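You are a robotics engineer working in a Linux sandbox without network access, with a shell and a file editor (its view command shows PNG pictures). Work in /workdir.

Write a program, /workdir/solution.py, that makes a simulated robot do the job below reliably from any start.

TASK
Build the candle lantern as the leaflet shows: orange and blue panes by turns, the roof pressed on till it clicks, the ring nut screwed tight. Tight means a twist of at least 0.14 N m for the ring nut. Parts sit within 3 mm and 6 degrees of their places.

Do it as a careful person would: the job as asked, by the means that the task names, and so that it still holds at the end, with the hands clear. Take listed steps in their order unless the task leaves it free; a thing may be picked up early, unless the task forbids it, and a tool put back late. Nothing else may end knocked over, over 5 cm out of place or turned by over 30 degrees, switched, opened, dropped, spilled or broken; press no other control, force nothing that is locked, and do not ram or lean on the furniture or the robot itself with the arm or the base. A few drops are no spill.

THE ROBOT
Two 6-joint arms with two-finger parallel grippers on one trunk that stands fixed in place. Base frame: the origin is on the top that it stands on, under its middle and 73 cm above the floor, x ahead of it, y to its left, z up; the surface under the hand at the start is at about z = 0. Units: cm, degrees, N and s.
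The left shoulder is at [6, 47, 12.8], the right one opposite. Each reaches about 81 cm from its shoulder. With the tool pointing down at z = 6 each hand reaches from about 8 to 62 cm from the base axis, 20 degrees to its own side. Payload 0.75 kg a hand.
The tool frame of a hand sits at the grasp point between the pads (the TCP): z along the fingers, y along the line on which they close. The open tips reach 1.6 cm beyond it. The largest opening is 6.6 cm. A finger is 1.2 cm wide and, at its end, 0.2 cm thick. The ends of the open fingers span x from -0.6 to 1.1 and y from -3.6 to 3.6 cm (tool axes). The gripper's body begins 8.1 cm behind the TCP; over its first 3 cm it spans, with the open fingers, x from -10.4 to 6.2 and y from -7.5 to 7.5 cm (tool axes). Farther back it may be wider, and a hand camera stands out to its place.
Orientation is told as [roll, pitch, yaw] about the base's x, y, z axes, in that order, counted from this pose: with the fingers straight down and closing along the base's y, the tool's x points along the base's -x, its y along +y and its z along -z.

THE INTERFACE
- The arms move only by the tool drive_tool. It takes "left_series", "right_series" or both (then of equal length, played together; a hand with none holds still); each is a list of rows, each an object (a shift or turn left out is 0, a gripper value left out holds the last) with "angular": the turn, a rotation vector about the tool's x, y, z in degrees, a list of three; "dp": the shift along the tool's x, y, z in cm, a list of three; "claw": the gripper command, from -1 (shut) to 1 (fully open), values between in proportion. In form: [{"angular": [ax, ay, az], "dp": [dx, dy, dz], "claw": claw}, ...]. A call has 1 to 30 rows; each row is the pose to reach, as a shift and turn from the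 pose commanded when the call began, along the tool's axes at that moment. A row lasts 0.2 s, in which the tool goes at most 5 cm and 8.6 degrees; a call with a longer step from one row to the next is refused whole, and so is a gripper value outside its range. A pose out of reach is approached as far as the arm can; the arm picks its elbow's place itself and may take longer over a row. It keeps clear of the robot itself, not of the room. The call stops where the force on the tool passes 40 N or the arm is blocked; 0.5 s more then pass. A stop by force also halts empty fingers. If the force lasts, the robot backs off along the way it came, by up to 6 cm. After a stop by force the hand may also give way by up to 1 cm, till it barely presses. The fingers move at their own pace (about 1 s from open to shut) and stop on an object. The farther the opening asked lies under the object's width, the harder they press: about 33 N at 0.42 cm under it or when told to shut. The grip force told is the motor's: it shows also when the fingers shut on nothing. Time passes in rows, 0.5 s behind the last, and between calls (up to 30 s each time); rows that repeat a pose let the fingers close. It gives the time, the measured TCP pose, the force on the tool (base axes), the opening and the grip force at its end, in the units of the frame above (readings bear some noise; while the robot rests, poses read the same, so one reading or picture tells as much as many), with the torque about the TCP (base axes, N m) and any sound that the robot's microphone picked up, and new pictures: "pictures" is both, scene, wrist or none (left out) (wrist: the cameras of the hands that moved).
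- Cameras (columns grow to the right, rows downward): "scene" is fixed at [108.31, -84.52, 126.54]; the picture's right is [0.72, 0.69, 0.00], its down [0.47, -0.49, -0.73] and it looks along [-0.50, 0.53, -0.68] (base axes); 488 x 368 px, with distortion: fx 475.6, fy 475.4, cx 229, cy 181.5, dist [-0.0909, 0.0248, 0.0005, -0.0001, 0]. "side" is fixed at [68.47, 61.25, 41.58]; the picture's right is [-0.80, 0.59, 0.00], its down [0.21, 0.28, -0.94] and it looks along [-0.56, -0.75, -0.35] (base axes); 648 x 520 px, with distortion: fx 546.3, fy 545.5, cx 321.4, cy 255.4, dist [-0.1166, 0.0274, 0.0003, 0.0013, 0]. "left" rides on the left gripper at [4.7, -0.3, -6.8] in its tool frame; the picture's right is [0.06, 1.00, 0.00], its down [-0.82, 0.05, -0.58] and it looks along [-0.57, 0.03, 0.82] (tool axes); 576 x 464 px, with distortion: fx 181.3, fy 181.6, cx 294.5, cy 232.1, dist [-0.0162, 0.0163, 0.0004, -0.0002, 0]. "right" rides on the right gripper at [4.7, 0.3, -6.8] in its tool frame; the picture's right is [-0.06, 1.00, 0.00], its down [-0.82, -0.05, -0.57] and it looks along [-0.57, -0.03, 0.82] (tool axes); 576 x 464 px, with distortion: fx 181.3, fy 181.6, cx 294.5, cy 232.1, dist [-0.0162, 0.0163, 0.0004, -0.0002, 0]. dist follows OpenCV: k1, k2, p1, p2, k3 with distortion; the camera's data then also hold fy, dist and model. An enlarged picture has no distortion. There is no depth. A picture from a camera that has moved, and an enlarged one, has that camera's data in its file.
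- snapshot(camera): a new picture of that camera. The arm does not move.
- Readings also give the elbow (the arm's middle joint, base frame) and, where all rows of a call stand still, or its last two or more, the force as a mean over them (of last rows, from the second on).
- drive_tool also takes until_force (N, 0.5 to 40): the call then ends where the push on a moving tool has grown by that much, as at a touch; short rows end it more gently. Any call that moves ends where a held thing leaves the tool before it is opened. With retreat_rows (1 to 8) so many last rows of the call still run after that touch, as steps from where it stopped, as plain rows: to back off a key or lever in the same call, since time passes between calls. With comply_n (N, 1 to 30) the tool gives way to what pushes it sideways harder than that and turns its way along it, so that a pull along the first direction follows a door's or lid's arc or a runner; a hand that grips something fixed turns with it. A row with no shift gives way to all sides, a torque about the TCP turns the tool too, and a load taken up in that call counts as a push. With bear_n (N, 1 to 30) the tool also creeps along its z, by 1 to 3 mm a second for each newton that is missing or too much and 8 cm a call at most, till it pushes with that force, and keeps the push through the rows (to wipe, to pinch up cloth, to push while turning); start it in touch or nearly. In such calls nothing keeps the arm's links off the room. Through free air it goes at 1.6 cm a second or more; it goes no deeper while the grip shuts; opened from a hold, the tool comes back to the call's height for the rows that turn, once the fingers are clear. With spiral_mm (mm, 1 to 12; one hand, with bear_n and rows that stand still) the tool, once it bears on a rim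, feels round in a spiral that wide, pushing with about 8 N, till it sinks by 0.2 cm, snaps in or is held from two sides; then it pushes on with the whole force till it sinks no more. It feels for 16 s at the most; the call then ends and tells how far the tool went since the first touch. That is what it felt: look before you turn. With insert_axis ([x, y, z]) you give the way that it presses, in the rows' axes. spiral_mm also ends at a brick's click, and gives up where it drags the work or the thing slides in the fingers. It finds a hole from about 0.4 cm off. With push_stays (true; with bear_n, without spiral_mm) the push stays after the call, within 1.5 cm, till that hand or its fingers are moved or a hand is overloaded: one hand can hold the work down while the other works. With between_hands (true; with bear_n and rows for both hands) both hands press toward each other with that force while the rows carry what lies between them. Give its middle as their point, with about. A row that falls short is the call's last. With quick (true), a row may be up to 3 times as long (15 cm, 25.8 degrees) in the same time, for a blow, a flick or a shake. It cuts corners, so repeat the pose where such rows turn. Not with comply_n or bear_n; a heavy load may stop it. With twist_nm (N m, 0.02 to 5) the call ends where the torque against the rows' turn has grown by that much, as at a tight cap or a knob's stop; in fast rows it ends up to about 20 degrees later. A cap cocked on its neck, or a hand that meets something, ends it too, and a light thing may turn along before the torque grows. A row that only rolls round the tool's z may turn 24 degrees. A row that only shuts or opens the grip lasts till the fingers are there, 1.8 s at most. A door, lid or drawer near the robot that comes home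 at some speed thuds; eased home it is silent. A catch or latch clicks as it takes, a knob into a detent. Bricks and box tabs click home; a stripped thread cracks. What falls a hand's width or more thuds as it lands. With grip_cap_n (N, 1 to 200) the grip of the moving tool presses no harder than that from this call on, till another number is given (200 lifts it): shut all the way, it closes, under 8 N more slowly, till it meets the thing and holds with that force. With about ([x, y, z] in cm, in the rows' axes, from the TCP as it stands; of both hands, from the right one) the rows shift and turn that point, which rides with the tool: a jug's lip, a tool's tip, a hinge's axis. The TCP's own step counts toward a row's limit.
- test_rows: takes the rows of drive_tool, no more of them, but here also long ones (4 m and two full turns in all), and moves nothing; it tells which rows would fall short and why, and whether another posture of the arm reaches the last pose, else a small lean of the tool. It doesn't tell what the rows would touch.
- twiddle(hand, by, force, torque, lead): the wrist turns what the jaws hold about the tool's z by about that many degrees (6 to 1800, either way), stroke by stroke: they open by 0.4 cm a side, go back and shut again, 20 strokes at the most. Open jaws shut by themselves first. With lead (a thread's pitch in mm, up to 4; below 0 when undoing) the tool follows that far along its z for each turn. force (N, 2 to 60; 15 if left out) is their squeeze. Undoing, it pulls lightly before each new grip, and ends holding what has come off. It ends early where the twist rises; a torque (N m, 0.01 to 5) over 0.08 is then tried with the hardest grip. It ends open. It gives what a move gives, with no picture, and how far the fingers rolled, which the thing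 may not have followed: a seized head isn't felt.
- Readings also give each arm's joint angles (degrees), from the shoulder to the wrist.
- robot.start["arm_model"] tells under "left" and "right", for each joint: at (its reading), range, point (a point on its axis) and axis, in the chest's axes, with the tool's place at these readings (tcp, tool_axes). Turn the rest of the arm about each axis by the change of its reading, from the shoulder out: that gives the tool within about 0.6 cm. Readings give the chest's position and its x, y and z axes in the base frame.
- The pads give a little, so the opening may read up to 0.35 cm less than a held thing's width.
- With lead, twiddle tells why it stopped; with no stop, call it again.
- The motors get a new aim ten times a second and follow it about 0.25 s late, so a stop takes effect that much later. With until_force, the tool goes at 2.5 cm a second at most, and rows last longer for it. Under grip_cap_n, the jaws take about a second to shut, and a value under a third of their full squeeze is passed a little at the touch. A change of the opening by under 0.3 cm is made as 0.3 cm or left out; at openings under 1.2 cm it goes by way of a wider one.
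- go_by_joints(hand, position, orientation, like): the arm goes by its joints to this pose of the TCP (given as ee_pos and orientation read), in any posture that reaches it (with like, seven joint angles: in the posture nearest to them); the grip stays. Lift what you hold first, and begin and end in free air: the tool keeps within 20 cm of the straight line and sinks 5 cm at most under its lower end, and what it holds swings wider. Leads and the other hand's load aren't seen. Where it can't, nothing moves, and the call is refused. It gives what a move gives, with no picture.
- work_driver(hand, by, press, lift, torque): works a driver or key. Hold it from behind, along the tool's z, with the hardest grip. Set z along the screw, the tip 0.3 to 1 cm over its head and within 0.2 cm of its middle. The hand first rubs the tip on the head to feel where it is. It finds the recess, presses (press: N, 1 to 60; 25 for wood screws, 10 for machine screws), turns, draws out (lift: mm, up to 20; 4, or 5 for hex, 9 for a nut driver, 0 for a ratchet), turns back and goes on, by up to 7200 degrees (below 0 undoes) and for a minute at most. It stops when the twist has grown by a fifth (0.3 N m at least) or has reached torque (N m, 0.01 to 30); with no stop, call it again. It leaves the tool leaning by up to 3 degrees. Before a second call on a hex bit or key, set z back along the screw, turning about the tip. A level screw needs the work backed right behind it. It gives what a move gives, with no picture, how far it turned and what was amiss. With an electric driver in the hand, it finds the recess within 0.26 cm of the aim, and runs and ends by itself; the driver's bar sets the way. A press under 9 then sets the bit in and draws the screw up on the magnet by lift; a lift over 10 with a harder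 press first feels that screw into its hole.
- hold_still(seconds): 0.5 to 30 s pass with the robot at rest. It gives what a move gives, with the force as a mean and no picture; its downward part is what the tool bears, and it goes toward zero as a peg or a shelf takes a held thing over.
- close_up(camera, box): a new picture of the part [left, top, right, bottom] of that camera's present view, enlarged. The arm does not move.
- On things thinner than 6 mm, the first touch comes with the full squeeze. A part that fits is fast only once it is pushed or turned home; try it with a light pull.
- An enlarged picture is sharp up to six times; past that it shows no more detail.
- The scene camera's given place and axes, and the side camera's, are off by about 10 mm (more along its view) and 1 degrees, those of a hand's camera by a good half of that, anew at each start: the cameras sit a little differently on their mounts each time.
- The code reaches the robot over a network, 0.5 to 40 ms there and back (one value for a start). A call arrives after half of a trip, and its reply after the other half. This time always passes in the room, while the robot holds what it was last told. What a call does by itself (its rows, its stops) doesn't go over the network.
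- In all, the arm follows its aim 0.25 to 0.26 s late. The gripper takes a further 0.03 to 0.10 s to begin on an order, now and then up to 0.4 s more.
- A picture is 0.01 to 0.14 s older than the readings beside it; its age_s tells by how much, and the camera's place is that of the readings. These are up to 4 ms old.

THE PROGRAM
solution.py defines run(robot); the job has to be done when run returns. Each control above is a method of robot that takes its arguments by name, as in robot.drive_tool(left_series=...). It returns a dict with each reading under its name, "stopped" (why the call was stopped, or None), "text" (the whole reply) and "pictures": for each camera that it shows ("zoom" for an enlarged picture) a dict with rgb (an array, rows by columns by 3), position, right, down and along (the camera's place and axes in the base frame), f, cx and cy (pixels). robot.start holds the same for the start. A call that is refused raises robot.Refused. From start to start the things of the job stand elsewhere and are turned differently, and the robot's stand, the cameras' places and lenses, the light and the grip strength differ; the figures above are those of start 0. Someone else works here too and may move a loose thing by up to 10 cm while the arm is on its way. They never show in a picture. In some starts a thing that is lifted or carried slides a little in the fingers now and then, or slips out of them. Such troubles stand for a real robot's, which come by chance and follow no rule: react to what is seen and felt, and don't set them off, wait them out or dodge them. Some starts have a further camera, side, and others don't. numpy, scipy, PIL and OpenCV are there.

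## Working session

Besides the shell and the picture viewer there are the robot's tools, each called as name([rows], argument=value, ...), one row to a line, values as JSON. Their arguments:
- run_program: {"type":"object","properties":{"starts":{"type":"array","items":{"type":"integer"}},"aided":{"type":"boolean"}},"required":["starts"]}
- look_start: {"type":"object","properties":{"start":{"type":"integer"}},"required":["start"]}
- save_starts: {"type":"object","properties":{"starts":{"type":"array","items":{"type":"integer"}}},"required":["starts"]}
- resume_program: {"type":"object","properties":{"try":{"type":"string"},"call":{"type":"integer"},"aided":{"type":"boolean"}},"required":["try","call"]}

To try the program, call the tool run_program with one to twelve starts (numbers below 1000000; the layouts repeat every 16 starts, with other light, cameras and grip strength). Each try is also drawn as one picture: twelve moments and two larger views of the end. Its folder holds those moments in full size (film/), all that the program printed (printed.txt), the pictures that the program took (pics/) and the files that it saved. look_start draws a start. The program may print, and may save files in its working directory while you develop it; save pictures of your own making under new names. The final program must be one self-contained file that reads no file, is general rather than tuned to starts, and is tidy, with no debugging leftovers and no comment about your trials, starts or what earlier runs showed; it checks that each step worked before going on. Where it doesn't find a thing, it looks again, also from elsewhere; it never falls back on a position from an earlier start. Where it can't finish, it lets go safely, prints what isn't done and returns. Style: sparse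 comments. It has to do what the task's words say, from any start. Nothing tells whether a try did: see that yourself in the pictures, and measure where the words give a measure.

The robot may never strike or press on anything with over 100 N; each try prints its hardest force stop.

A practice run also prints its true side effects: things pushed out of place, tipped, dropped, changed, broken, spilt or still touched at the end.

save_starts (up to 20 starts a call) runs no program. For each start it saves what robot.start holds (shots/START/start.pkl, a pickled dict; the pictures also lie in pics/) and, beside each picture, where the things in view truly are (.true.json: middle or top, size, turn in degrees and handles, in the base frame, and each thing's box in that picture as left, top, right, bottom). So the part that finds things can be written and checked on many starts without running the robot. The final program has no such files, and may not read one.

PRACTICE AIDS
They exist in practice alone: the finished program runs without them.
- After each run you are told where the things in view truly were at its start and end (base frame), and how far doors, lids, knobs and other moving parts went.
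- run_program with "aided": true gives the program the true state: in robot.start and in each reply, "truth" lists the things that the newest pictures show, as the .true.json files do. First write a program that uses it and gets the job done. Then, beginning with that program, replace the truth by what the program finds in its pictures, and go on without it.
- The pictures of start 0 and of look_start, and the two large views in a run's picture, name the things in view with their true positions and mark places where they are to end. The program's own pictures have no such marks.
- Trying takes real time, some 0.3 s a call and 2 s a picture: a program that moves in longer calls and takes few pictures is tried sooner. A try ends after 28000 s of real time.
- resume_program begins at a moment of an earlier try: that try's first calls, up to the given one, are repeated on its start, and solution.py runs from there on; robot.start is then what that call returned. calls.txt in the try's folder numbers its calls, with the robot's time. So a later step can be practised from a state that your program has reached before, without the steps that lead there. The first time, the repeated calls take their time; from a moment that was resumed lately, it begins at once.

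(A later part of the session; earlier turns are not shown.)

View /workdir/tmp/m1.png

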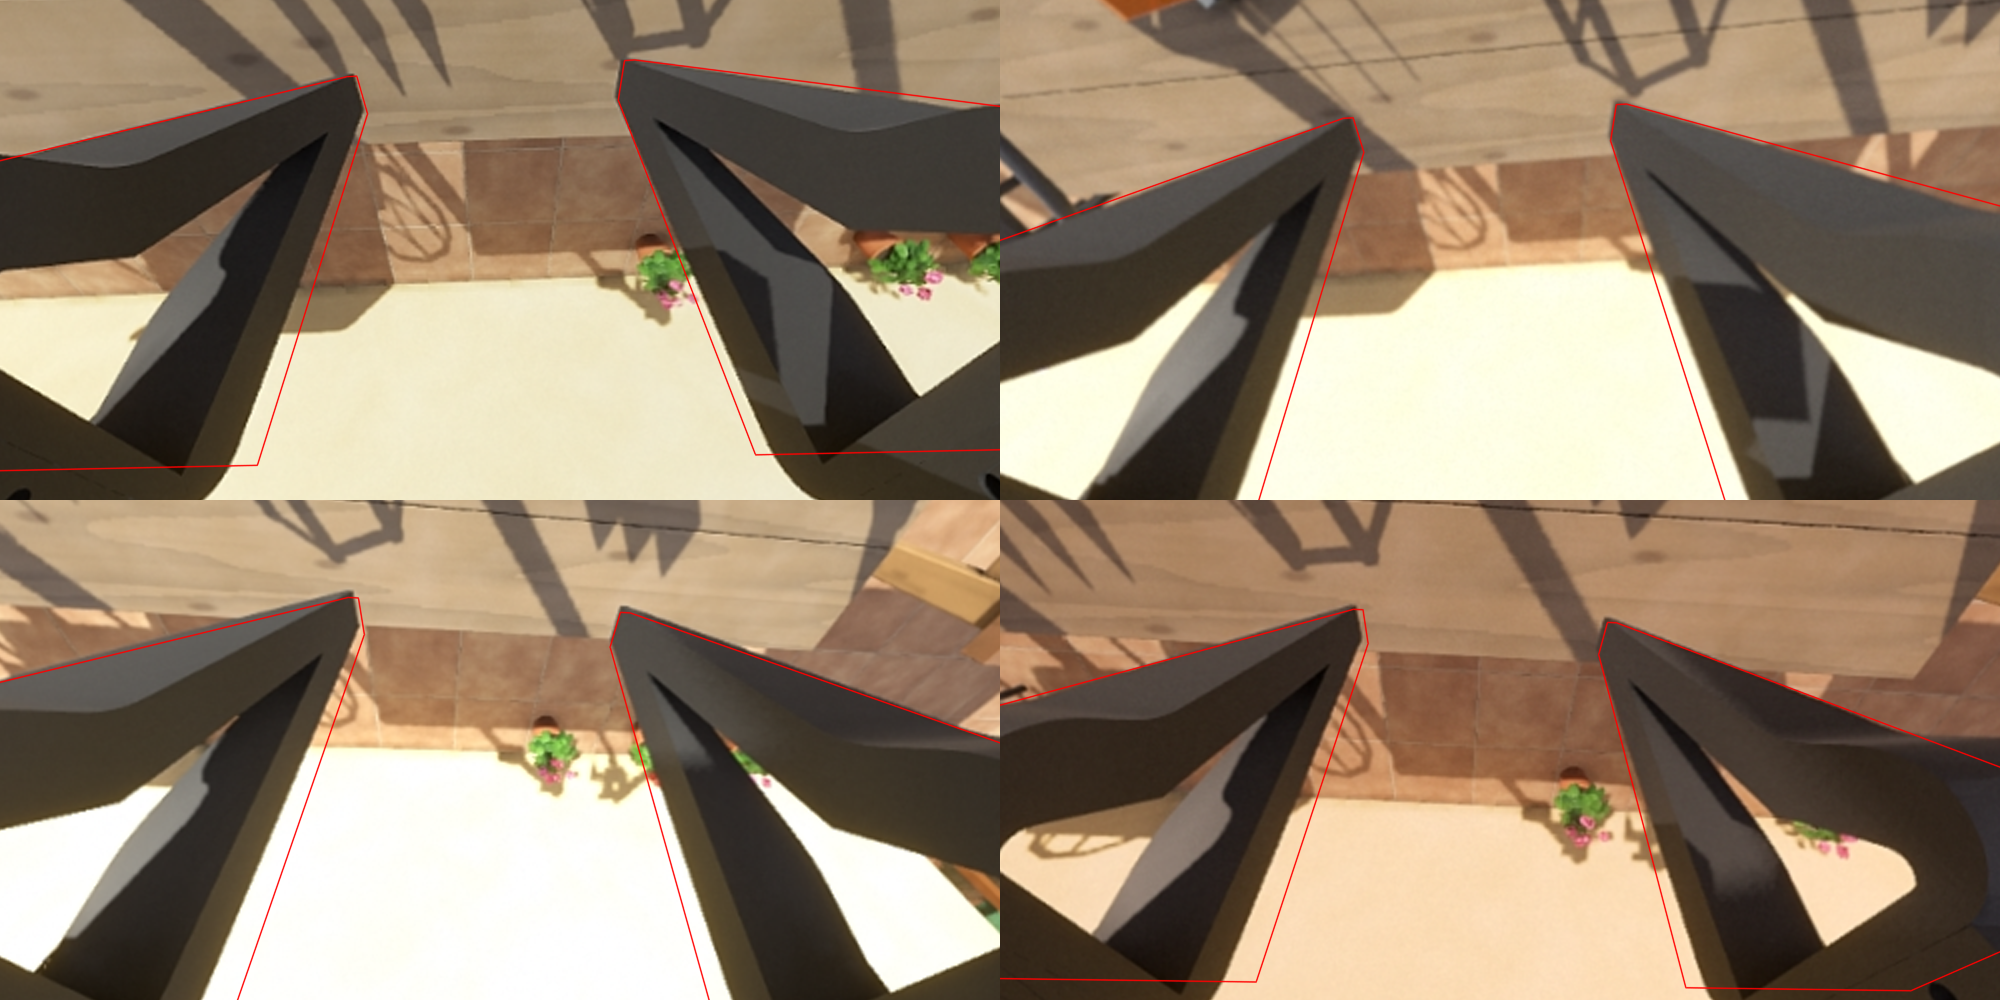

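```bash
cd /workdir && ls && cat src/a_geom.py src/b_kin.py
```

```text
__pycache__
devlib.py
fitarm.py
fitarm2.py
fitframe.py
lab.py
mont.py
pics
plot.py
runs
shots
solution.py
src
start0
tmp
"""Build the candle lantern: holder, candle, orange panes, blue panes, roof, ring nut.

Lengths are in cm, angles in degrees, poses are 4x4 matrices.
"""
from collections import namedtuple
from functools import cached_property, lru_cache

import cv2
import numpy as np
from scipy.spatial import ConvexHull
from scipy.spatial.transform import Rotation

X, Y, Z = np.eye(3)
norm = np.linalg.norm


def turn(axis, angle):
    return cv2.Rodrigues(np.asarray(axis, float) * np.radians(angle))[0]


def pose(p=(0, 0, 0), R=None):
    T = np.eye(4)
    T[:3, 3] = p
    if R is not None:
        T[:3, :3] = R
    return T


def spin(axis, angle):
    return pose(R=turn(axis, angle))


def flat(x, y, yaw=0.0, z=0.0):
    return pose((x, y, z), turn(Z, yaw))


def inv(T):
    return pose(-T[:3, :3].T @ T[:3, 3], T[:3, :3].T)


def apply(T, points):
    return np.asarray(points, float) @ T[:3, :3].T + T[:3, 3]


def rotvec(R):
    return Rotation.from_matrix(R[:3, :3]).as_rotvec(degrees=True)


def screw(d):
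    return pose(d[:3], turn(d[3:], 1.0))


def unscrew(T):
    return np.r_[T[:3, 3], rotvec(T)]


def heading(v):
    return np.degrees(np.arctan2(v[1], v[0]))


def toward(angle):
    return np.array([np.cos(np.radians(angle)), np.sin(np.radians(angle)), 0.0])


def wrap(angle, period=360.0):
    return (angle + period / 2) % period - period / 2


def angle_between(a, b):
    return np.degrees(np.arctan2(norm(np.cross(a, b)), np.dot(a, b)))


def align(a, b):
    """The smallest rotation that takes direction a to direction b."""
    axis = np.cross(a, b)
    return turn(axis / max(norm(axis), 1e-12), angle_between(a, b))


# ---------------------------------------------------------------- arm kinematics

DOWN = np.diag([-1.0, 1.0, -1.0])
UPPER_ARM, FOREARM, HAND = 30.594, 30.0, 19.97
UPPER_ARM_LEAN = 11.31
JOINT_RANGE = np.array([[-175, 175], [-104, 70], [2, 178], [-175, 175], [-105, 126], [-175, 175]], float)
TOOL_IN_WRIST = np.array([[0.0, 0.0, 1.0], [0.0, 1.0, 0.0], [-1.0, 0.0, 0.0]])


def down(yaw):
    return turn(Z, yaw) @ DOWN


class Kinematics:
    """Joints: waist, shoulder, elbow, forearm roll, wrist pitch, wrist roll."""

    def __init__(self, shoulder):
        self.shoulder = np.asarray(shoulder, float)

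    def chain(self, q):
        """Tool pose, with a point and the direction of each joint axis."""
        R1 = turn(Z, q[0])
        elbow = self.shoulder + R1 @ turn(Y, q[1] + UPPER_ARM_LEAN) @ Z * UPPER_ARM
        R3 = R1 @ turn(Y, q[1] + q[2] - 90)
        wrist = elbow + R3 @ X * FOREARM
        R4 = R3 @ turn(X, q[3])
        R6 = R4 @ turn(Y, q[4]) @ turn(X, q[5])
        points = np.array([self.shoulder, self.shoulder, elbow, wrist, wrist, wrist])
        axes = np.array([Z, R1[:, 1], R1[:, 1], R3[:, 0], R4[:, 1], R6[:, 0]])
        return pose(wrist + R6[:, 0] * HAND, R6 @ TOOL_IN_WRIST), points, axes

    def forward(self, q):
        return self.chain(q)[0]

    def inverse(self, T):
        """Joint angles with the elbow up and the wrist bent down, or None."""
        v = T[:3, 3] - HAND * T[:3, 2] - self.shoulder
        reach = norm(v)
        cosine = (reach ** 2 - UPPER_ARM ** 2 - FOREARM ** 2) / (2 * UPPER_ARM * FOREARM)
        if abs(cosine) >= 1:
            return None
        bend = np.arccos(cosine)
        lean = np.arctan2(norm(v[:2]), v[2]) - np.arctan2(FOREARM * np.sin(bend), UPPER_ARM + FOREARM * cosine)
        q = [heading(v), np.degrees(lean) - UPPER_ARM_LEAN, np.degrees(bend) + UPPER_ARM_LEAN]
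        M = (turn(Z, q[0]) @ turn(Y, q[1] + q[2] - 90)).T @ T[:3, :3] @ TOOL_IN_WRIST.T
        wrist = np.arctan2(M[1, 0], -M[2, 0]), np.arccos(np.clip(M[0, 0], -1, 1)), np.arctan2(M[0, 1], M[0, 2])
        return np.r_[q, np.degrees(wrist)]
```

```bash
cd /workdir && cat src/c_vision.py src/d_shapes.py
```

```text
# ---------------------------------------------------------------- pictures and outline fitting

def ramp(value, middle, width):
    return np.clip((value - middle) / (2 * width) + 0.5, 0, 1)


Fit = namedtuple('Fit', 'pose information share count')


class View:
    """An undistorted picture. `read` is the camera pose as the robot tells it."""

    def __init__(self, picture, cast=(0.0, 0.0)):
        rgb = np.asarray(picture['rgb'])
        self.f, self.centre = picture['f'], np.array([picture['cx'], picture['cy']])
        self.height, self.width = rgb.shape[:2]
        if picture.get('dist') is not None:
            K = np.array([[self.f, 0, self.centre[0]], [0, self.f, self.centre[1]], [0, 0, 1]])
            raw = K.copy()
            raw[1, 1] = picture.get('fy', self.f)
            maps = cv2.initUndistortRectifyMap(raw, np.array(picture['dist'], float), None, K,
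                                               (self.width, self.height), cv2.CV_32FC1)
            rgb = cv2.remap(rgb, *maps, cv2.INTER_LINEAR, borderMode=cv2.BORDER_REPLICATE)
        axes = np.array([picture['right'], picture['down'], picture['along']], float).T
        self.read = pose(picture['position'], Rotation.from_matrix(axes).as_matrix())
        self.rgb = rgb
        log = np.log(cv2.GaussianBlur(rgb.astype(np.float32), (0, 0), 0.7) + 12)
        self.light = log[..., 1]
        self.red = log[..., 0] - self.light - np.float32(cast[0])
        self.blue = log[..., 2] - self.light - np.float32(cast[1])

    def project(self, points):
        points = np.asarray(points, float)
        return self.centre + self.f * points[..., :2] / np.maximum(points[..., 2:], 0.3)

    def rays(self, pixels):
        xy = (np.asarray(pixels, float) - self.centre) / self.f
        return np.concatenate([xy, np.ones_like(xy[..., :1])], -1)

    def inside(self, pixels, margin=1):
        return ((pixels >= margin) & (pixels < [self.width - 1 - margin, self.height - 1 - margin])).all(-1)

    def colour(self, name):
        """How surely each pixel has this colour, from 0 to 1."""
        red, blue = self.red, self.blue
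        if name == 'green':
            return ramp(-red - 0.25 * np.maximum(blue + 0.1, 0), 0.08, 0.16)
        if name == 'orange':
            return ramp(red, 0.36, 0.12)
        if name == 'blue':
            return ramp(blue, 0.2, 0.2)
        if name == 'brass':
            return ramp(-blue, 0.5, 0.15)
        raise KeyError(name)


def sample(image, pixels):
    pixels = np.asarray(pixels, np.float32)
    return cv2.remap(image, pixels[..., 0], pixels[..., 1], cv2.INTER_LINEAR, borderMode=cv2.BORDER_REPLICATE)


class Solid:
    """A union of convex pieces, each given by its corners."""

    def __init__(self, pieces):
        self.pieces = [np.asarray(piece, float) for piece in pieces]
        self.points = np.vstack(self.pieces)
        self.starts = np.cumsum([0] + [len(piece) for piece in self.pieces])
        self.middle = (self.points.min(0) + self.points.max(0)) / 2

    @cached_property
    def hulls(self):
        return [ConvexHull(piece) for piece in self.pieces]

    @cached_property
    def planes(self):
        planes = [np.unique(hull.equations.round(4), axis=0) for hull in self.hulls]
        return np.vstack(planes), np.cumsum([0] + [len(p) for p in planes[:-1]])

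    @cached_property
    def skin(self):
        """Points spread over the surface, about 1.3 cm apart."""
        points = []
        for hull in self.hulls:
            for a, b, c in hull.points[hull.simplices]:
                n = int(max(norm(a - b), norm(b - c), norm(c - a)) / 0.9) + 1
                i, j = np.triu_indices(n + 1)
                points.append(a + np.outer(i / n, b - a) + np.outer((n - j) / n, c - a))
        points = np.vstack([self.points] + points)
        return points[np.unique(np.round(points / 1.3), axis=0, return_index=True)[1]]

    def distance(self, points):
        """Lower bound on each point's distance from the solid; negative inside."""
        planes, starts = self.planes
        return np.maximum.reduceat(points @ planes[:, :3].T + planes[:, 3], starts, axis=1).min(1)

    def outlines(self, view, T):
        points = apply(T, self.points)
        pixels = np.clip(view.project(points), -2e4, 2e4)
        loops = [a + cv2.convexHull(pixels[a:b].astype(np.float32), returnPoints=False)[:, 0]
                 for a, b in zip(self.starts, self.starts[1:]) if points[a:b, 2].max() > 0.3]
        return points, pixels, loops

    def mask(self, view, T, outlines=None):
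        _, pixels, loops = outlines or self.outlines(view, T)
        mask = np.zeros((view.height, view.width), np.uint8)
        for loop in loops:
            cv2.fillConvexPoly(mask, np.round(pixels[loop] * 16).astype(np.int32), 1, cv2.LINE_8, 4)
        return mask

    def contour(self, view, T, spacing):
        """Points on the silhouette (in the solid's axes), their pixels and outward normals, and the mask."""
        outlines = points, pixels, loops = self.outlines(view, T)
        mask = self.mask(view, T, outlines).astype(np.float32)
        if not loops:
            return np.zeros((0, 3)), np.zeros((0, 2)), np.zeros((0, 2)), mask, None
        a, b = np.concatenate(loops), np.concatenate([np.roll(loop, -1) for loop in loops])
        along = pixels[b] - pixels[a]
        length = np.maximum(norm(along, axis=1), 1e-6)
        ends = np.cumsum(np.minimum(length, 1000))
        marks = np.arange(spacing / 2, ends[-1], spacing)
        k = np.searchsorted(ends, marks)
        share = 1 - (ends[k] - marks) / np.minimum(length[k], 1000)
        a, b = a[k], b[k]
        share = share * points[a, 2] / (share * points[a, 2] + (1 - share) * points[b, 2])
        own = self.points[a] + (self.points[b] - self.points[a]) * share[:, None]
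        seen = apply(T, own)
        at = view.project(seen)
        normal = along[k][:, ::-1] * [1, -1] / length[k, None]
        keep = view.inside(at, 3) & (seen[:, 2] > 0.5)
        if keep.any():
            beside = at[:, None] + normal[:, None] * np.array([1.6, 3.0])[:, None]
            keep &= sample(mask, beside).max(1) < 0.3
        return own[keep], at[keep], normal[keep], mask, (a[keep], b[keep], share[keep])


def peak(curves):
    """Sub-sample place of each row's maximum."""
    k = np.clip(curves.argmax(1), 1, curves.shape[1] - 2)
    before, top, after = (curves[np.arange(len(k)), k + i] for i in (-1, 0, 1))
    bend = np.minimum(before - 2 * top + after, -1e-6)
    return k + np.clip(0.5 * (before - after) / bend, -1, 1), top


def find_edges(view, solid, T, image, hidden, reach, spacing=5.0):
    """Match the silhouette against a colour map along its normals, up to `reach` pixels either way."""
    own, at, normal, mask, source = solid.contour(view, T, spacing)
    if not len(own):
        return own, at, normal, np.zeros(0), source
    step = max(1.0, reach / 10)
    shifts, half = int(np.ceil(reach / step)) + 1, 4 if reach < 6 else 7
    offsets = np.arange(-shifts - half, shifts + half + 1) * step
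    line = at[:, None] + normal[:, None] * offsets[:, None]
    blocked = ~view.inside(line, 0)
    if hidden is not None:
        blocked |= sample(hidden, line) > 0.1
    middle = slice(shifts, shifts + 2 * half + 1)
    near = np.arange(-half, half + 1)
    template = sample(mask, line[:, middle])
    template[:, half - 1:half + 2] = [1, 0.5, 0]
    window = np.exp(-(near / (0.7 * half)) ** 2)
    template = (template - (template @ window / window.sum())[:, None]) * window
    template /= np.abs(template).sum(1, keepdims=True) / 2
    profiles = np.lib.stride_tricks.sliding_window_view(sample(image, line), 2 * half + 1, axis=1)
    curves = np.einsum('nsk,nk->ns', profiles, template)
    blocked = np.lib.stride_tricks.sliding_window_view(blocked, 2 * half + 1, axis=1)[..., half - 2:half + 3].any(2)
    curves = np.where(blocked, 0, curves) * (1 - 0.25 * np.linspace(-1, 1, 2 * shifts + 1) ** 2)
    place, strength = peak(curves)
    keep = ~blocked[:, shifts]
    found = at + normal * ((place - shifts) * step)[:, None]
    return own[keep], found[keep], normal[keep], strength[keep], tuple(s[keep] for s in source)


def fit_outline(view, solid, start, image, hidden, slack, reaches, prior=None):
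    """Refine a solid's pose in the camera's axes.

    `slack` is how far the pose may lie from `prior`, along and about the solid's own axes.
    """
    prior = start if prior is None else prior
    stiffness = np.diag(np.r_[1 / np.square(slack), 1 / 0.6 ** 2])
    T, swell, information, share, count = start, 0.0, np.zeros((7, 7)), 0.0, 0
    for reach in reaches:
        own, found, normal, strength, _ = find_edges(view, solid, T, image, hidden, reach)
        count = len(own)
        if count < 8:
            return Fit(T, np.zeros((6, 6)), 0.0, count)
        trust = ramp(strength, 0.3, 0.15) * min(1.0, 80 / count)
        scale = max(0.8, reach / 4)
        for _ in range(4):
            seen = apply(T, own)
            miss = ((found - view.project(seen)) * normal).sum(1) - swell
            slope = view.f / seen[:, 2:] * np.c_[normal, -(normal * seen[:, :2]).sum(1) / seen[:, 2]] @ T[:3, :3]
            J = np.c_[slope, np.radians(np.cross(own, slope)), np.ones(count)]
            weight = trust / (scale ** 2 + miss ** 2)
            information = J.T @ (J * weight[:, None])
            offset = np.r_[unscrew(inv(prior) @ T), swell]
            step = np.linalg.solve(information + stiffness, J.T @ (weight * miss) - stiffness @ offset)
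            T, swell = T @ screw(step[:6]), swell + step[6]
        share = np.mean((strength > 0.25) & (np.abs(miss) < 1.8))
    information = information[:6, :6] - np.outer(information[6, :6], information[6, :6]) / (information + stiffness)[6, 6]
    return Fit(T, information, share, count)


def overlap_shift(view, solid, T, image, hidden, reach):
    """Swing the solid about the camera to where its mask best covers the colour."""
    shrink = max(1.0, reach / 25)
    small = dict(dsize=None, fx=1 / shrink, fy=1 / shrink, interpolation=cv2.INTER_AREA)
    gain = image - 0.4 if hidden is None else (image - 0.4) * (1 - hidden)
    mask = cv2.resize(solid.mask(view, T).astype(np.float32), **small)
    if mask.sum() < 1:
        return T, 0.0
    pad = int(reach / shrink)
    gain = cv2.copyMakeBorder(cv2.resize(gain, **small), pad, pad, pad, pad, cv2.BORDER_CONSTANT)
    _, best, _, place = cv2.minMaxLoc(cv2.matchTemplate(gain, mask, cv2.TM_CCORR))
    middle = apply(T, solid.middle)
    moved = view.rays(view.project(middle) + (np.array(place) - pad) * shrink)
    return pose(R=align(middle, moved)) @ T, best * shrink ** 2


# ---------------------------------------------------------------- shapes (origin under the middle, z up)

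def box(xs, ys, zs):
    return [(x, y, z) for x in xs for y in ys for z in zs]


def lathe(*profile, sides=24):
    return [toward(360 * k / sides) * r + Z * z for r, z in profile for k in range(sides)]


def hexagon(*profile):
    return [toward(30 + 60 * k) * a / np.cos(np.pi / 6) + Z * z for a, z in profile for k in range(6)]


def around(pieces):
    return [apply(spin(Z, 60 * k), piece) for k in range(6) for piece in pieces]


def corner_strip(section, sign):
    return [(a, sign * s, z) for a, z in section for s in (2.51, a * np.tan(np.pi / 6))]


def ring(radius, tube, height, segments=16):
    def section(k):
        out = turn(Y, 360 * k / segments) @ X
        return [Z * height + out * (radius + tube * c) + Y * tube * s for c, s, _ in map(toward, range(0, 360, 45))]
    return [section(k) + section(k + 1) for k in range(segments)]


FLOOR, FRAME_TOP, RAIL_TOP, SLOT_APOTHEM = 1.4, 11.5, 11.2, 5.72
PEG_TOP, CUP_FLOOR, HOLDER_TOP, PANE_HEIGHT = 2.9, 3.4, 5.2, 10.0
PANE_PITCH, RACK_FLOOR = 4.0, 0.6
CHIMNEY_TOP, STUD_TOP, RING_MIDDLE = 7.4, 8.4, 3.4

STILE = (6.12, FLOOR), (5.92, FLOOR), (5.92, RAIL_TOP), (6.04, FRAME_TOP), (6.12, FRAME_TOP)
LIP = (5.32, FLOOR), (5.53, FLOOR), (5.53, RAIL_TOP), (5.39, FRAME_TOP), (5.32, FRAME_TOP)
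FRAME = Solid([hexagon((6.93, 0), (6.93, 0.7), (6.38, FLOOR))] + around(
    [corner_strip(section, sign) for section in (STILE, LIP) for sign in (1, -1)]
    + [box((5.92, 6.12), (-2.51, 2.51), zs) for zs in ((FLOOR, 2.3), (10.4, RAIL_TOP))]
    + [np.add(lathe((0.23, FLOOR), (0.23, 11.1), (0.09, 11.4), sides=8), (SLOT_APOTHEM, 3.3, 0))]))
HOLDER = Solid([lathe((1.6, 0), (1.6, 1.8), (1.2, 2.2)), lathe((1.2, 2.2), (1.2, 3.0)),
                lathe((1.2, 3.0), (1.45, 3.4), (1.45, HOLDER_TOP))])
CANDLE = Solid([lathe((1.1, 0), (1.1, 4.95), (0.15, 5.2))])
PANE = Solid([box((-2.95, 2.95), (-0.15, 0.15), (0, PANE_HEIGHT))])
RACK = Solid([box((-3.6, 3.6), (-5.4, 5.4), (0, 2.6))])
ROOF = Solid([hexagon((6.4, 0), (6.4, 0.9)), hexagon((7.05, 0.9), (7.05, 1.2), (1.6, 4.6)),
              lathe((1.9, 4.0), (1.9, 7.0), (1.5, CHIMNEY_TOP))])
NUT = Solid([lathe((1.35, 0), (1.35, 1.4), (0.55, 1.95), sides=16)] + ring(1.26, 0.24, RING_MIDDLE))

FRAME_BULK = Solid([hexagon((6.93, 0), (6.93, FLOOR))] + around([box((5.5, 6.12), (-3.3, 3.3), (0, FRAME_TOP))]))
ROOF_BULK = Solid([hexagon((7.05, 0), (7.05, 1.2), (1.6, 4.6)), lathe((1.9, 4), (1.9, STUD_TOP), sides=8)])
HOLDER_BULK = Solid([lathe((1.65, 0), (1.55, HOLDER_TOP), sides=8)])
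CANDLE_BULK = Solid([lathe((1.15, 0), (1.15, 5.8), sides=8)])
NUT_BULK = Solid([lathe((1.4, 0), (1.4, 1.9), sides=8), box((-1.5, 1.5), (-0.25, 0.25), (1.9, 4.9))])

ARM_FOOT = [lathe((10.5, 0), (10.5, 2), sides=8), lathe((7.5, 0), (7, 9), (4.5, 16), sides=8)]
FIXTURES = Solid([lathe((5.0, 0), (5.0, 5.5), sides=12), lathe((4.0, 0), (3.5, 11), sides=12),
                  lathe((2.3, 10), sides=8) + list(np.add(lathe((2.6, 60), sides=8), (-9, 0, 0)))]
                 + [np.add(piece, (6, y, 0)) for piece in ARM_FOOT for y in (47, -47)])

PALM = Solid([box((-3, 3), (-7.5, 7.5), (-11.3, -8.1)), box((3, 6.2), (-2, 2), (-11.3, -5.6)),
              box((-10.4, -3), (-3, 3), (-15.5, -9)), box((-3.2, 3.2), (-3.2, 3.2), (-22, -11.3))])
FOREARM_BULK = Solid([box((-FOREARM, 1), (-2.6, 2.6), (-2.6, 2.6))])


@lru_cache(maxsize=256)
def fingers(opening):
    """Both fingers in the tool's axes."""
    section = box((-0.3, 0.75), (0, 0.25), (1.6,)) + box((-2.0, 2.2), (0, 3.7), (-5.4,))
    pieces = [section, box((-2.0, 2.2), (0, 4.0), (-8.1, -5.4))]
    return Solid([np.add(piece, (0, opening / 2, 0)) * (1, sign, 1) for piece in pieces for sign in (1, -1)])
```

```bash
cd /workdir && cat lab.py devlib.py solution.py fitframe.py fitarm2.py mont.py; ls runs shots tmp
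```

```text
import pickle,glob
for _f in sorted(glob.glob('/workdir/src/[ab]_*.py')): exec(open(_f).read())
np.set_printoptions(suppress=True,linewidth=200,precision=3)
def rpy(o): return Rotation.from_euler('xyz',o,degrees=True).as_matrix()@DOWN
def torpy(R): return Rotation.from_matrix(R[:3,:3]@DOWN).as_euler('xyz',degrees=True)
class LabArm:
    def __init__(s,robot,side):
        s.robot,s.side=robot,side; s.K=Kinematics([6,47 if side=='left' else -47,12.8])
        s.upd(robot.start); s.C=pose(s.T[:3,3],down(0)); s.claw=1
    def upd(s,r):
        s.r=r; s.T=pose(r[s.side+'_ee_pos'],rpy(r[s.side+'_orientation']))
        s.F=np.array(r[s.side+'_wrist_force']); s.w=r[s.side+'_grip_width']; s.q=s.K.inverse(s.T)
        s.j=np.array(r[s.side+'_joint angles'])[[0,1,3,4,5,6]]*([-1,1,1,-1,1,-1] if s.side=='left' else 1)
    def sync(s,T):
        r=s.robot.go_by_joints(hand=s.side,position=list(T[:3,3]),orientation=list(torpy(T))); s.C=T.copy(); s.upd(r); return r
    def rows(s,Ts,**kw):
        for i in range(0,len(Ts),30):
            ch=Ts[i:i+30]
            rows=[dict(dp=list(d[:3]),angular=list(d[3:]),claw=s.claw) for d in (unscrew(inv(s.C)@T) for T in ch)]
            r=s.robot.drive_tool(**{s.side+'_series':rows},**(kw if i+30>=len(Ts) else {k:v for k,v in kw.items() if k!='pictures'}))
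            s.C=ch[-1].copy(); s.upd(r)
            if r['stopped']: print('STOP',r['stopped']); s.C=s.T.copy(); break
        return r
    def go(s,p,o=None,claw=None,step=3,hold=1,**kw):
        R=s.C[:3,:3] if o is None else (rpy(o) if np.ndim(o)==1 else o)
        if claw is not None: s.claw=claw
        d=unscrew(inv(s.C)@pose(p,R))
        n=max(1,int(np.ceil(max(norm(d[:3])/step,norm(d[3:])/8.4))))
        Ts=[s.C@screw(d*k/n) for k in range(1,n+1)]
        if len(Ts)>20:
            s.rows(Ts[:len(Ts)//2]); Ts=Ts[len(Ts)//2:]
        return s.rows(Ts+[Ts[-1]]*hold,**kw)
    def show(s,tag=''):
        print(tag,s.side,'cmd',s.C[:3,3].round(2),torpy(s.C).round(1),'err',(s.T-s.C)[:3,3].round(2),'dq',(s.q-s.K.inverse(s.C)).round(2),'F',s.F,'w',s.w,s.r['clock'])
def project(pic,P):
    d=np.atleast_2d(P)-pic['position']; z=d@pic['along']
    return np.c_[pic['cx']+pic['f']*(d@pic['right'])/z,pic['cy']+pic['f']*(d@pic['down'])/z]
def zoom(robot,cam,c,w):
    W,H=(576,464) if cam in('left','right') else (648,520) if cam=='side' else (488,368)
    h=w*H/W
    x=min(max(c[0]-w/2,0),W-w); y=min(max(c[1]-h/2,0),H-h)
    return robot.close_up(camera=cam,box=[int(x),int(y),int(x+w),int(y+h)])['pictures']['zoom']
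import glob,json,pickle
for _f in sorted(glob.glob('/workdir/src/[a-y]_*.py')): exec(compile(open(_f).read(),_f,'exec'))
np.set_printoptions(suppress=True,linewidth=200,precision=3)
def loadpic(f):
    p=json.load(open(f[:-4]+'.json')); p['rgb']=cv2.imread(f)[...,::-1].copy(); return p
def overlay(view,items,scale=1,all_edges=False):
    im=cv2.resize(view.rgb[...,::-1].copy(),None,fx=scale,fy=scale,interpolation=cv2.INTER_CUBIC)
    for k,(solid,T) in enumerate(items):
        col=[(0,0,255),(255,0,255),(0,255,255),(255,255,0)][k%4]
        if all_edges:
            _,px,loops=solid.outlines(view,T)
            for l in loops: cv2.polylines(im,[np.round(((px[l]+.5)*scale-.5)*16).astype(np.int32)],True,col,1,cv2.LINE_AA,4)
        else:
            for p in solid.contour(view,T,3.0/scale)[1]:
                x,y=np.round((p+.5)*scale-.5).astype(int); im[min(y,im.shape[0]-1),min(x,im.shape[1]-1)]=col
    return im
def rectify(v,T,o,a,b,size=2.0,N=500,step=.2,gain=1.0):
    g=np.linspace(0,size,N); pts=np.array(o)+g[None,:,None]*np.array(a)+g[::-1,None,None]*np.array(b)
    px=v.project(apply(T,pts)).astype(np.float32); im=cv2.remap(v.rgb[...,::-1].copy(),px[...,0],px[...,1],cv2.INTER_CUBIC)
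    im=cv2.convertScaleAbs(im,alpha=gain)
    for i,t in enumerate(np.arange(0,size+.01,step)):
        k=int(t/size*(N-1))
        if i%2==0: cv2.putText(im,'%.1f'%(np.dot(o,a)+t),(k-10,N-4),0,.4,(0,255,255)); cv2.putText(im,'%.1f'%(np.dot(o,b)+t),(2,N-k+4),0,.4,(0,255,255))
        for u in np.arange(0,size+.01,step): cv2.circle(im,(k,N-1-int(u/size*(N-1))),1,(0,0,255),-1)
    return im
import sys; sys.path.insert(0,'/workdir')
from lab import *
def run(robot):
    tr={t['name']:np.array(t['centre']) for t in robot.start['truth']}
    arms={s:LabArm(robot,s) for s in('left','right')}
    arms['left'].sync(pose([35,42,25],down(0))); arms['right'].sync(pose([35,-42,25],down(0)))
    pic=robot.start['pictures']['side']
    for n in('candle holder','short candle','ring nut','lantern roof','pane holder'):
        zoom(robot,'side',project(pic,tr[n])[0],108)
    robot.snapshot(camera='side'); robot.snapshot(camera='scene')
    A=arms['right']
    for c in(1,0.3,-.3,-1):
        A.go(A.C[:3,3],claw=c,hold=6,pictures='wrist'); print(c,A.w)
    print(robot.test_rows(right_series=[dict(dp=[30,30,0])])['text'])
    print(robot.test_rows(right_series=[dict(dp=[38,40,0])])['text'])
    print(robot.test_rows(right_series=[dict(dp=[0,50,0])])['text'])
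from devlib import *
from mont import mont
from scipy.optimize import least_squares
def hexagon(a,z): return [toward(30+60*k)*a/np.cos(np.pi/6)+[0,0,z] for k in range(6)]
def disc(r,z,n=20,c=(0,0)): return [toward(360*k/n)*r+[c[0],c[1],z] for k in range(n)]
t30=np.tan(np.pi/6)
P0=dict(hb0=.6,ab1=6.45,hb1=1.4,ao=6.2,t=.2,sw=2.55,H=11.5,zr1=11.0,zr0=10.2,zb=2.2,al0=5.35,al1=5.55,sl=2.5,zl=11.4,ch=.6,tt=.05,rto=6.2,rti=6.0,ab=6.93)
def frame(p):
    g=type('g',(),p)
    out=[hexagon(g.ab,0)+hexagon(g.ab,g.hb0)+hexagon(g.ab1,g.hb1)]
    side=[]
    for sg in(1,-1):
        side.append([[a,sg*s,z] for a,z in((g.ao,g.hb1),(g.ao-g.t,g.hb1),(g.ao-g.t,g.H-g.ch),(g.ao-g.tt,g.H),(g.ao,g.H)) for s in(g.sw,a*t30)])
        side.append([[a,sg*s,z] for a,z in((g.al0,g.hb1),(g.al1,g.hb1),(g.al1,g.zl-g.ch),(g.al0+g.tt,g.zl),(g.al0,g.zl)) for s in(g.sl,a*t30)])
        side.append([[a,sg*(a*t30-s),z] for a in(g.al1,g.ao-g.t) for s in(0,.2) for z in(g.hb1,g.H-g.ch)])
    side.append([[a,s,z] for a in(g.rto,g.rti) for s in(-g.sw,g.sw) for z in(g.zr0,g.zr1)])
    side.append([[a,s,z] for a in(g.ao,g.ao-g.t) for s in(-g.sw,g.sw) for z in(g.hb1,g.zb)])
    for k in range(6): out+=[apply(spin(Z,60*k),s) for s in side]
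    return Solid(out)
def refine(v,S,T,im,hid,reaches):
    for reach in reaches:
        own,found,n,st,src=find_edges(v,S,T,im,hid,reach)
        k=st>0.3; own,found,n=own[k],found[k],n[k]
        f=lambda d:((v.project(apply(T@screw(d),own))-found)*n).sum(1)
        r=least_squares(f,np.zeros(6),loss='cauchy',f_scale=max(.5,reach/4)); T=T@screw(r.x)
    return T,np.median(np.abs(r.fun)),len(own)
def coarse(v,S,T,im):
    for _ in range(2):
        m=S.mask(v,T).astype(np.float32); pad=80
        c=cv2.matchTemplate(cv2.copyMakeBorder(im-.4,pad,pad,pad,pad,cv2.BORDER_CONSTANT),m,cv2.TM_CCORR)
        d=np.array(cv2.minMaxLoc(c)[3])-pad
        c0=apply(T,[0,0,6]); T=pose(R=align(c0,v.rays(v.project(c0)+d)))@T
    return T
if __name__=='__main__':
    fs=sorted(glob.glob('runs/003_start0/pics/*zoom.png'))[:8]+['runs/002_start0/pics/%03d_zoom.png'%i for i in(6,10)]+['runs/004_start0/pics/%03d_zoom.png'%i for i in(2,3,4)]
    W=flat(26.4,-10.3,-1); p=dict(P0); S=frame(p); D=[]
    for f in fs:
        v=View(loadpic(f)); im=v.colour('green'); hid=cv2.dilate(((v.light<4.6)&(np.abs(v.red-.03)<.09)&(v.blue>-.2)).astype(np.uint8),np.ones((1,1)))
        hid=cv2.dilate(cv2.morphologyEx(hid,cv2.MORPH_OPEN,np.ones((7,7))),np.ones((7,7))).astype(np.float32)
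        T=coarse(v,S,inv(v.read)@W,im)
        T,e,n=refine(v,S,T,im,hid,[24,16,12,8,5,4,3]); D.append([v,im,hid,T]); print(f,round(e,2),n,unscrew(inv(v.read)@W@inv(T)).round(2))
    names=[k for k in p if k not in('H','ab','al1','tt','ch')]
    for it in range(5):
        S=frame(p); obs=[]
        for v,im,hid,T in D:
            own,found,n,st,src=find_edges(v,S,T,im,hid,3); k=st>.4; obs.append((found[k],n[k],[s[k] for s in src]))
        def f(x):
            q=dict(p); q.update(zip(names,x[:len(names)])); pts=frame(q).points; out=[]
            for i,((v,im,hid,T),(found,n,(a,b,sh))) in enumerate(zip(D,obs)):
                own=pts[a]+(pts[b]-pts[a])*sh[:,None]
                out.append(((v.project(apply(T@screw(x[len(names)+1+6*i:][:6]),own))-found)*n).sum(1)+x[len(names)])
            return np.concatenate(out)
        r=least_squares(f,np.r_[[p[k] for k in names],0,np.zeros(6*len(D))],loss='cauchy',f_scale=.5,max_nfev=15)
        p.update(zip(names,r.x))
        for i,d in enumerate(D): d[3]=d[3]@screw(r.x[len(names)+1+6*i:][:6])
        print({k:round(float(v),3) for k,v in p.items()},'bias',r.x[len(names)].round(2),np.median(np.abs(r.fun)).round(3))
    S=frame(p)
    mont([overlay(d[0],[(S,d[3])]) for d in (D[0],D[5],D[6],D[8])],'tmp/m1.png',2,648,520)
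    pickle.dump((p,[d[3] for d in D],fs),open('tmp/frame.pkl','wb'))
from devlib import *
from scipy.optimize import least_squares
for s in (4,7,13):
  W,L=pickle.load(open(f'tmp/cal{s}.pkl','rb'))
  for side in('right','left'):
    K=Kinematics([6,47 if side=='left' else -47,12.8]); D=[l for l in L if l['side']==side and l['n']>250 and l['e']<.8]
    if s==4:
        print('frame as seen',[tuple((l['read']@inv(l['cam'])@W)[:2,3].round()) for l in D[::3]].__repr__().replace('np.float64','')); continue
    M=np.mean([inv(l['T'])@l['read'] for l in D],0); M=pose(M[:3,3],Rotation.from_matrix(M[:3,:3]).as_matrix())
    for l in D:
        l['q']=K.inverse(l['read']@inv(M)); _,pts,ax=K.chain(l['q'])
        mid=[(pts[0]+pts[2])/2,(pts[2]+pts[3])/2,apply(K.forward(l['q']),[-1,0,-12])]; m=[.8,.7,.7]
        l['g']=np.array([sum(m[i]*np.cross(mid[i]-pts[j],-Z)@ax[j] for i in range(3) if i>=[0,0,1,2,2,2][j]) for j in range(6)])/10
        l['dir']=np.sign(np.diff([prev,l['q']],axis=0)[0]) if l is not D[0] else np.zeros(6); prev=l['q']
    def res(x,mode):
        out=[]
        for l in D:
            q=l['q']+x[:6]+(x[15:21]*l['g'] if mode>=1 else 0)+(x[21:27]*l['dir'] if mode>=2 else 0)
            C=K.forward(q)@screw(x[6:12])@M
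            obs=W@flat(x[12],x[13],x[14])@inv(W)@l['cam']
            E=inv(M)@np.eye(4); d=np.r_[(obs@E)[:3,3]-(C@E)[:3,3],rotvec(obs[:3,:3]@C[:3,:3].T)]; out.append(d*[1,1,1,.3,.3,.3])
        return np.r_[np.ravel(out),x[12:14]*2,x[14]*.3,x[:12]*.01,x[15:]*.01]
    raw=res(np.zeros(27),0)[:6*len(D)].reshape(-1,6)/[1,1,1,.3,.3,.3]; print(s,side,len(D),'raw mean',raw.mean(0).round(2),'sd',raw.std(0).round(2))
    for mode in(0,1,2):
        r=least_squares(res,np.zeros(27),args=(mode,),loss='soft_l1',f_scale=.1); e=r.fun[:6*len(D)].reshape(-1,6)/[1,1,1,.3,.3,.3]
        print('  rms',np.sqrt((e**2).mean(0)).round(2),'off',r.x[:6].round(1),'mount',r.x[6:12].round(2),('g %s'%r.x[15:21].round(2) if mode else ''),('bl %s'%r.x[21:].round(2) if mode>1 else ''))
import sys,cv2,numpy as np
def mont(files,out,cols=2,w=648,h=520):
    ims=[]
    for f in files:
        i=cv2.imread(f) if isinstance(f,str) else f
        s=min(w/i.shape[1],h/i.shape[0])
        i=cv2.resize(i,None,fx=s,fy=s,interpolation=cv2.INTER_AREA if s<1 else cv2.INTER_CUBIC)
        c=np.zeros((h,w,3),np.uint8); c[:i.shape[0],:i.shape[1]]=i[:h,:w]
        if isinstance(f,str): cv2.putText(c,f.split('/')[-1],(3,14),0,0.5,(0,255,255),1)
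        ims.append(c)
    while len(ims)%cols: ims.append(np.zeros((h,w,3),np.uint8))
    cv2.imwrite(out,np.vstack([np.hstack(ims[r:r+cols]) for r in range(0,len(ims),cols)]))
if __name__=='__main__':
    a=sys.argv
    mont(a[5:],a[1],int(a[2]),int(a[3]),int(a[4]))
runs:
002_start0
003_start0
004_start0
005_start0
005_start5
006_start0
007_start13
007_start4
007_start7
008_start13
008_start4
008_start7
009_start1
009_start15

shots:
0
1
10
11
12
13
14
15
2
3
4
5
6
7
8
9

tmp:
cal13.pkl
cal4.pkl
cal7.pkl
frame.pkl
m1.png
m2.png
m3.png
scenes.png
```

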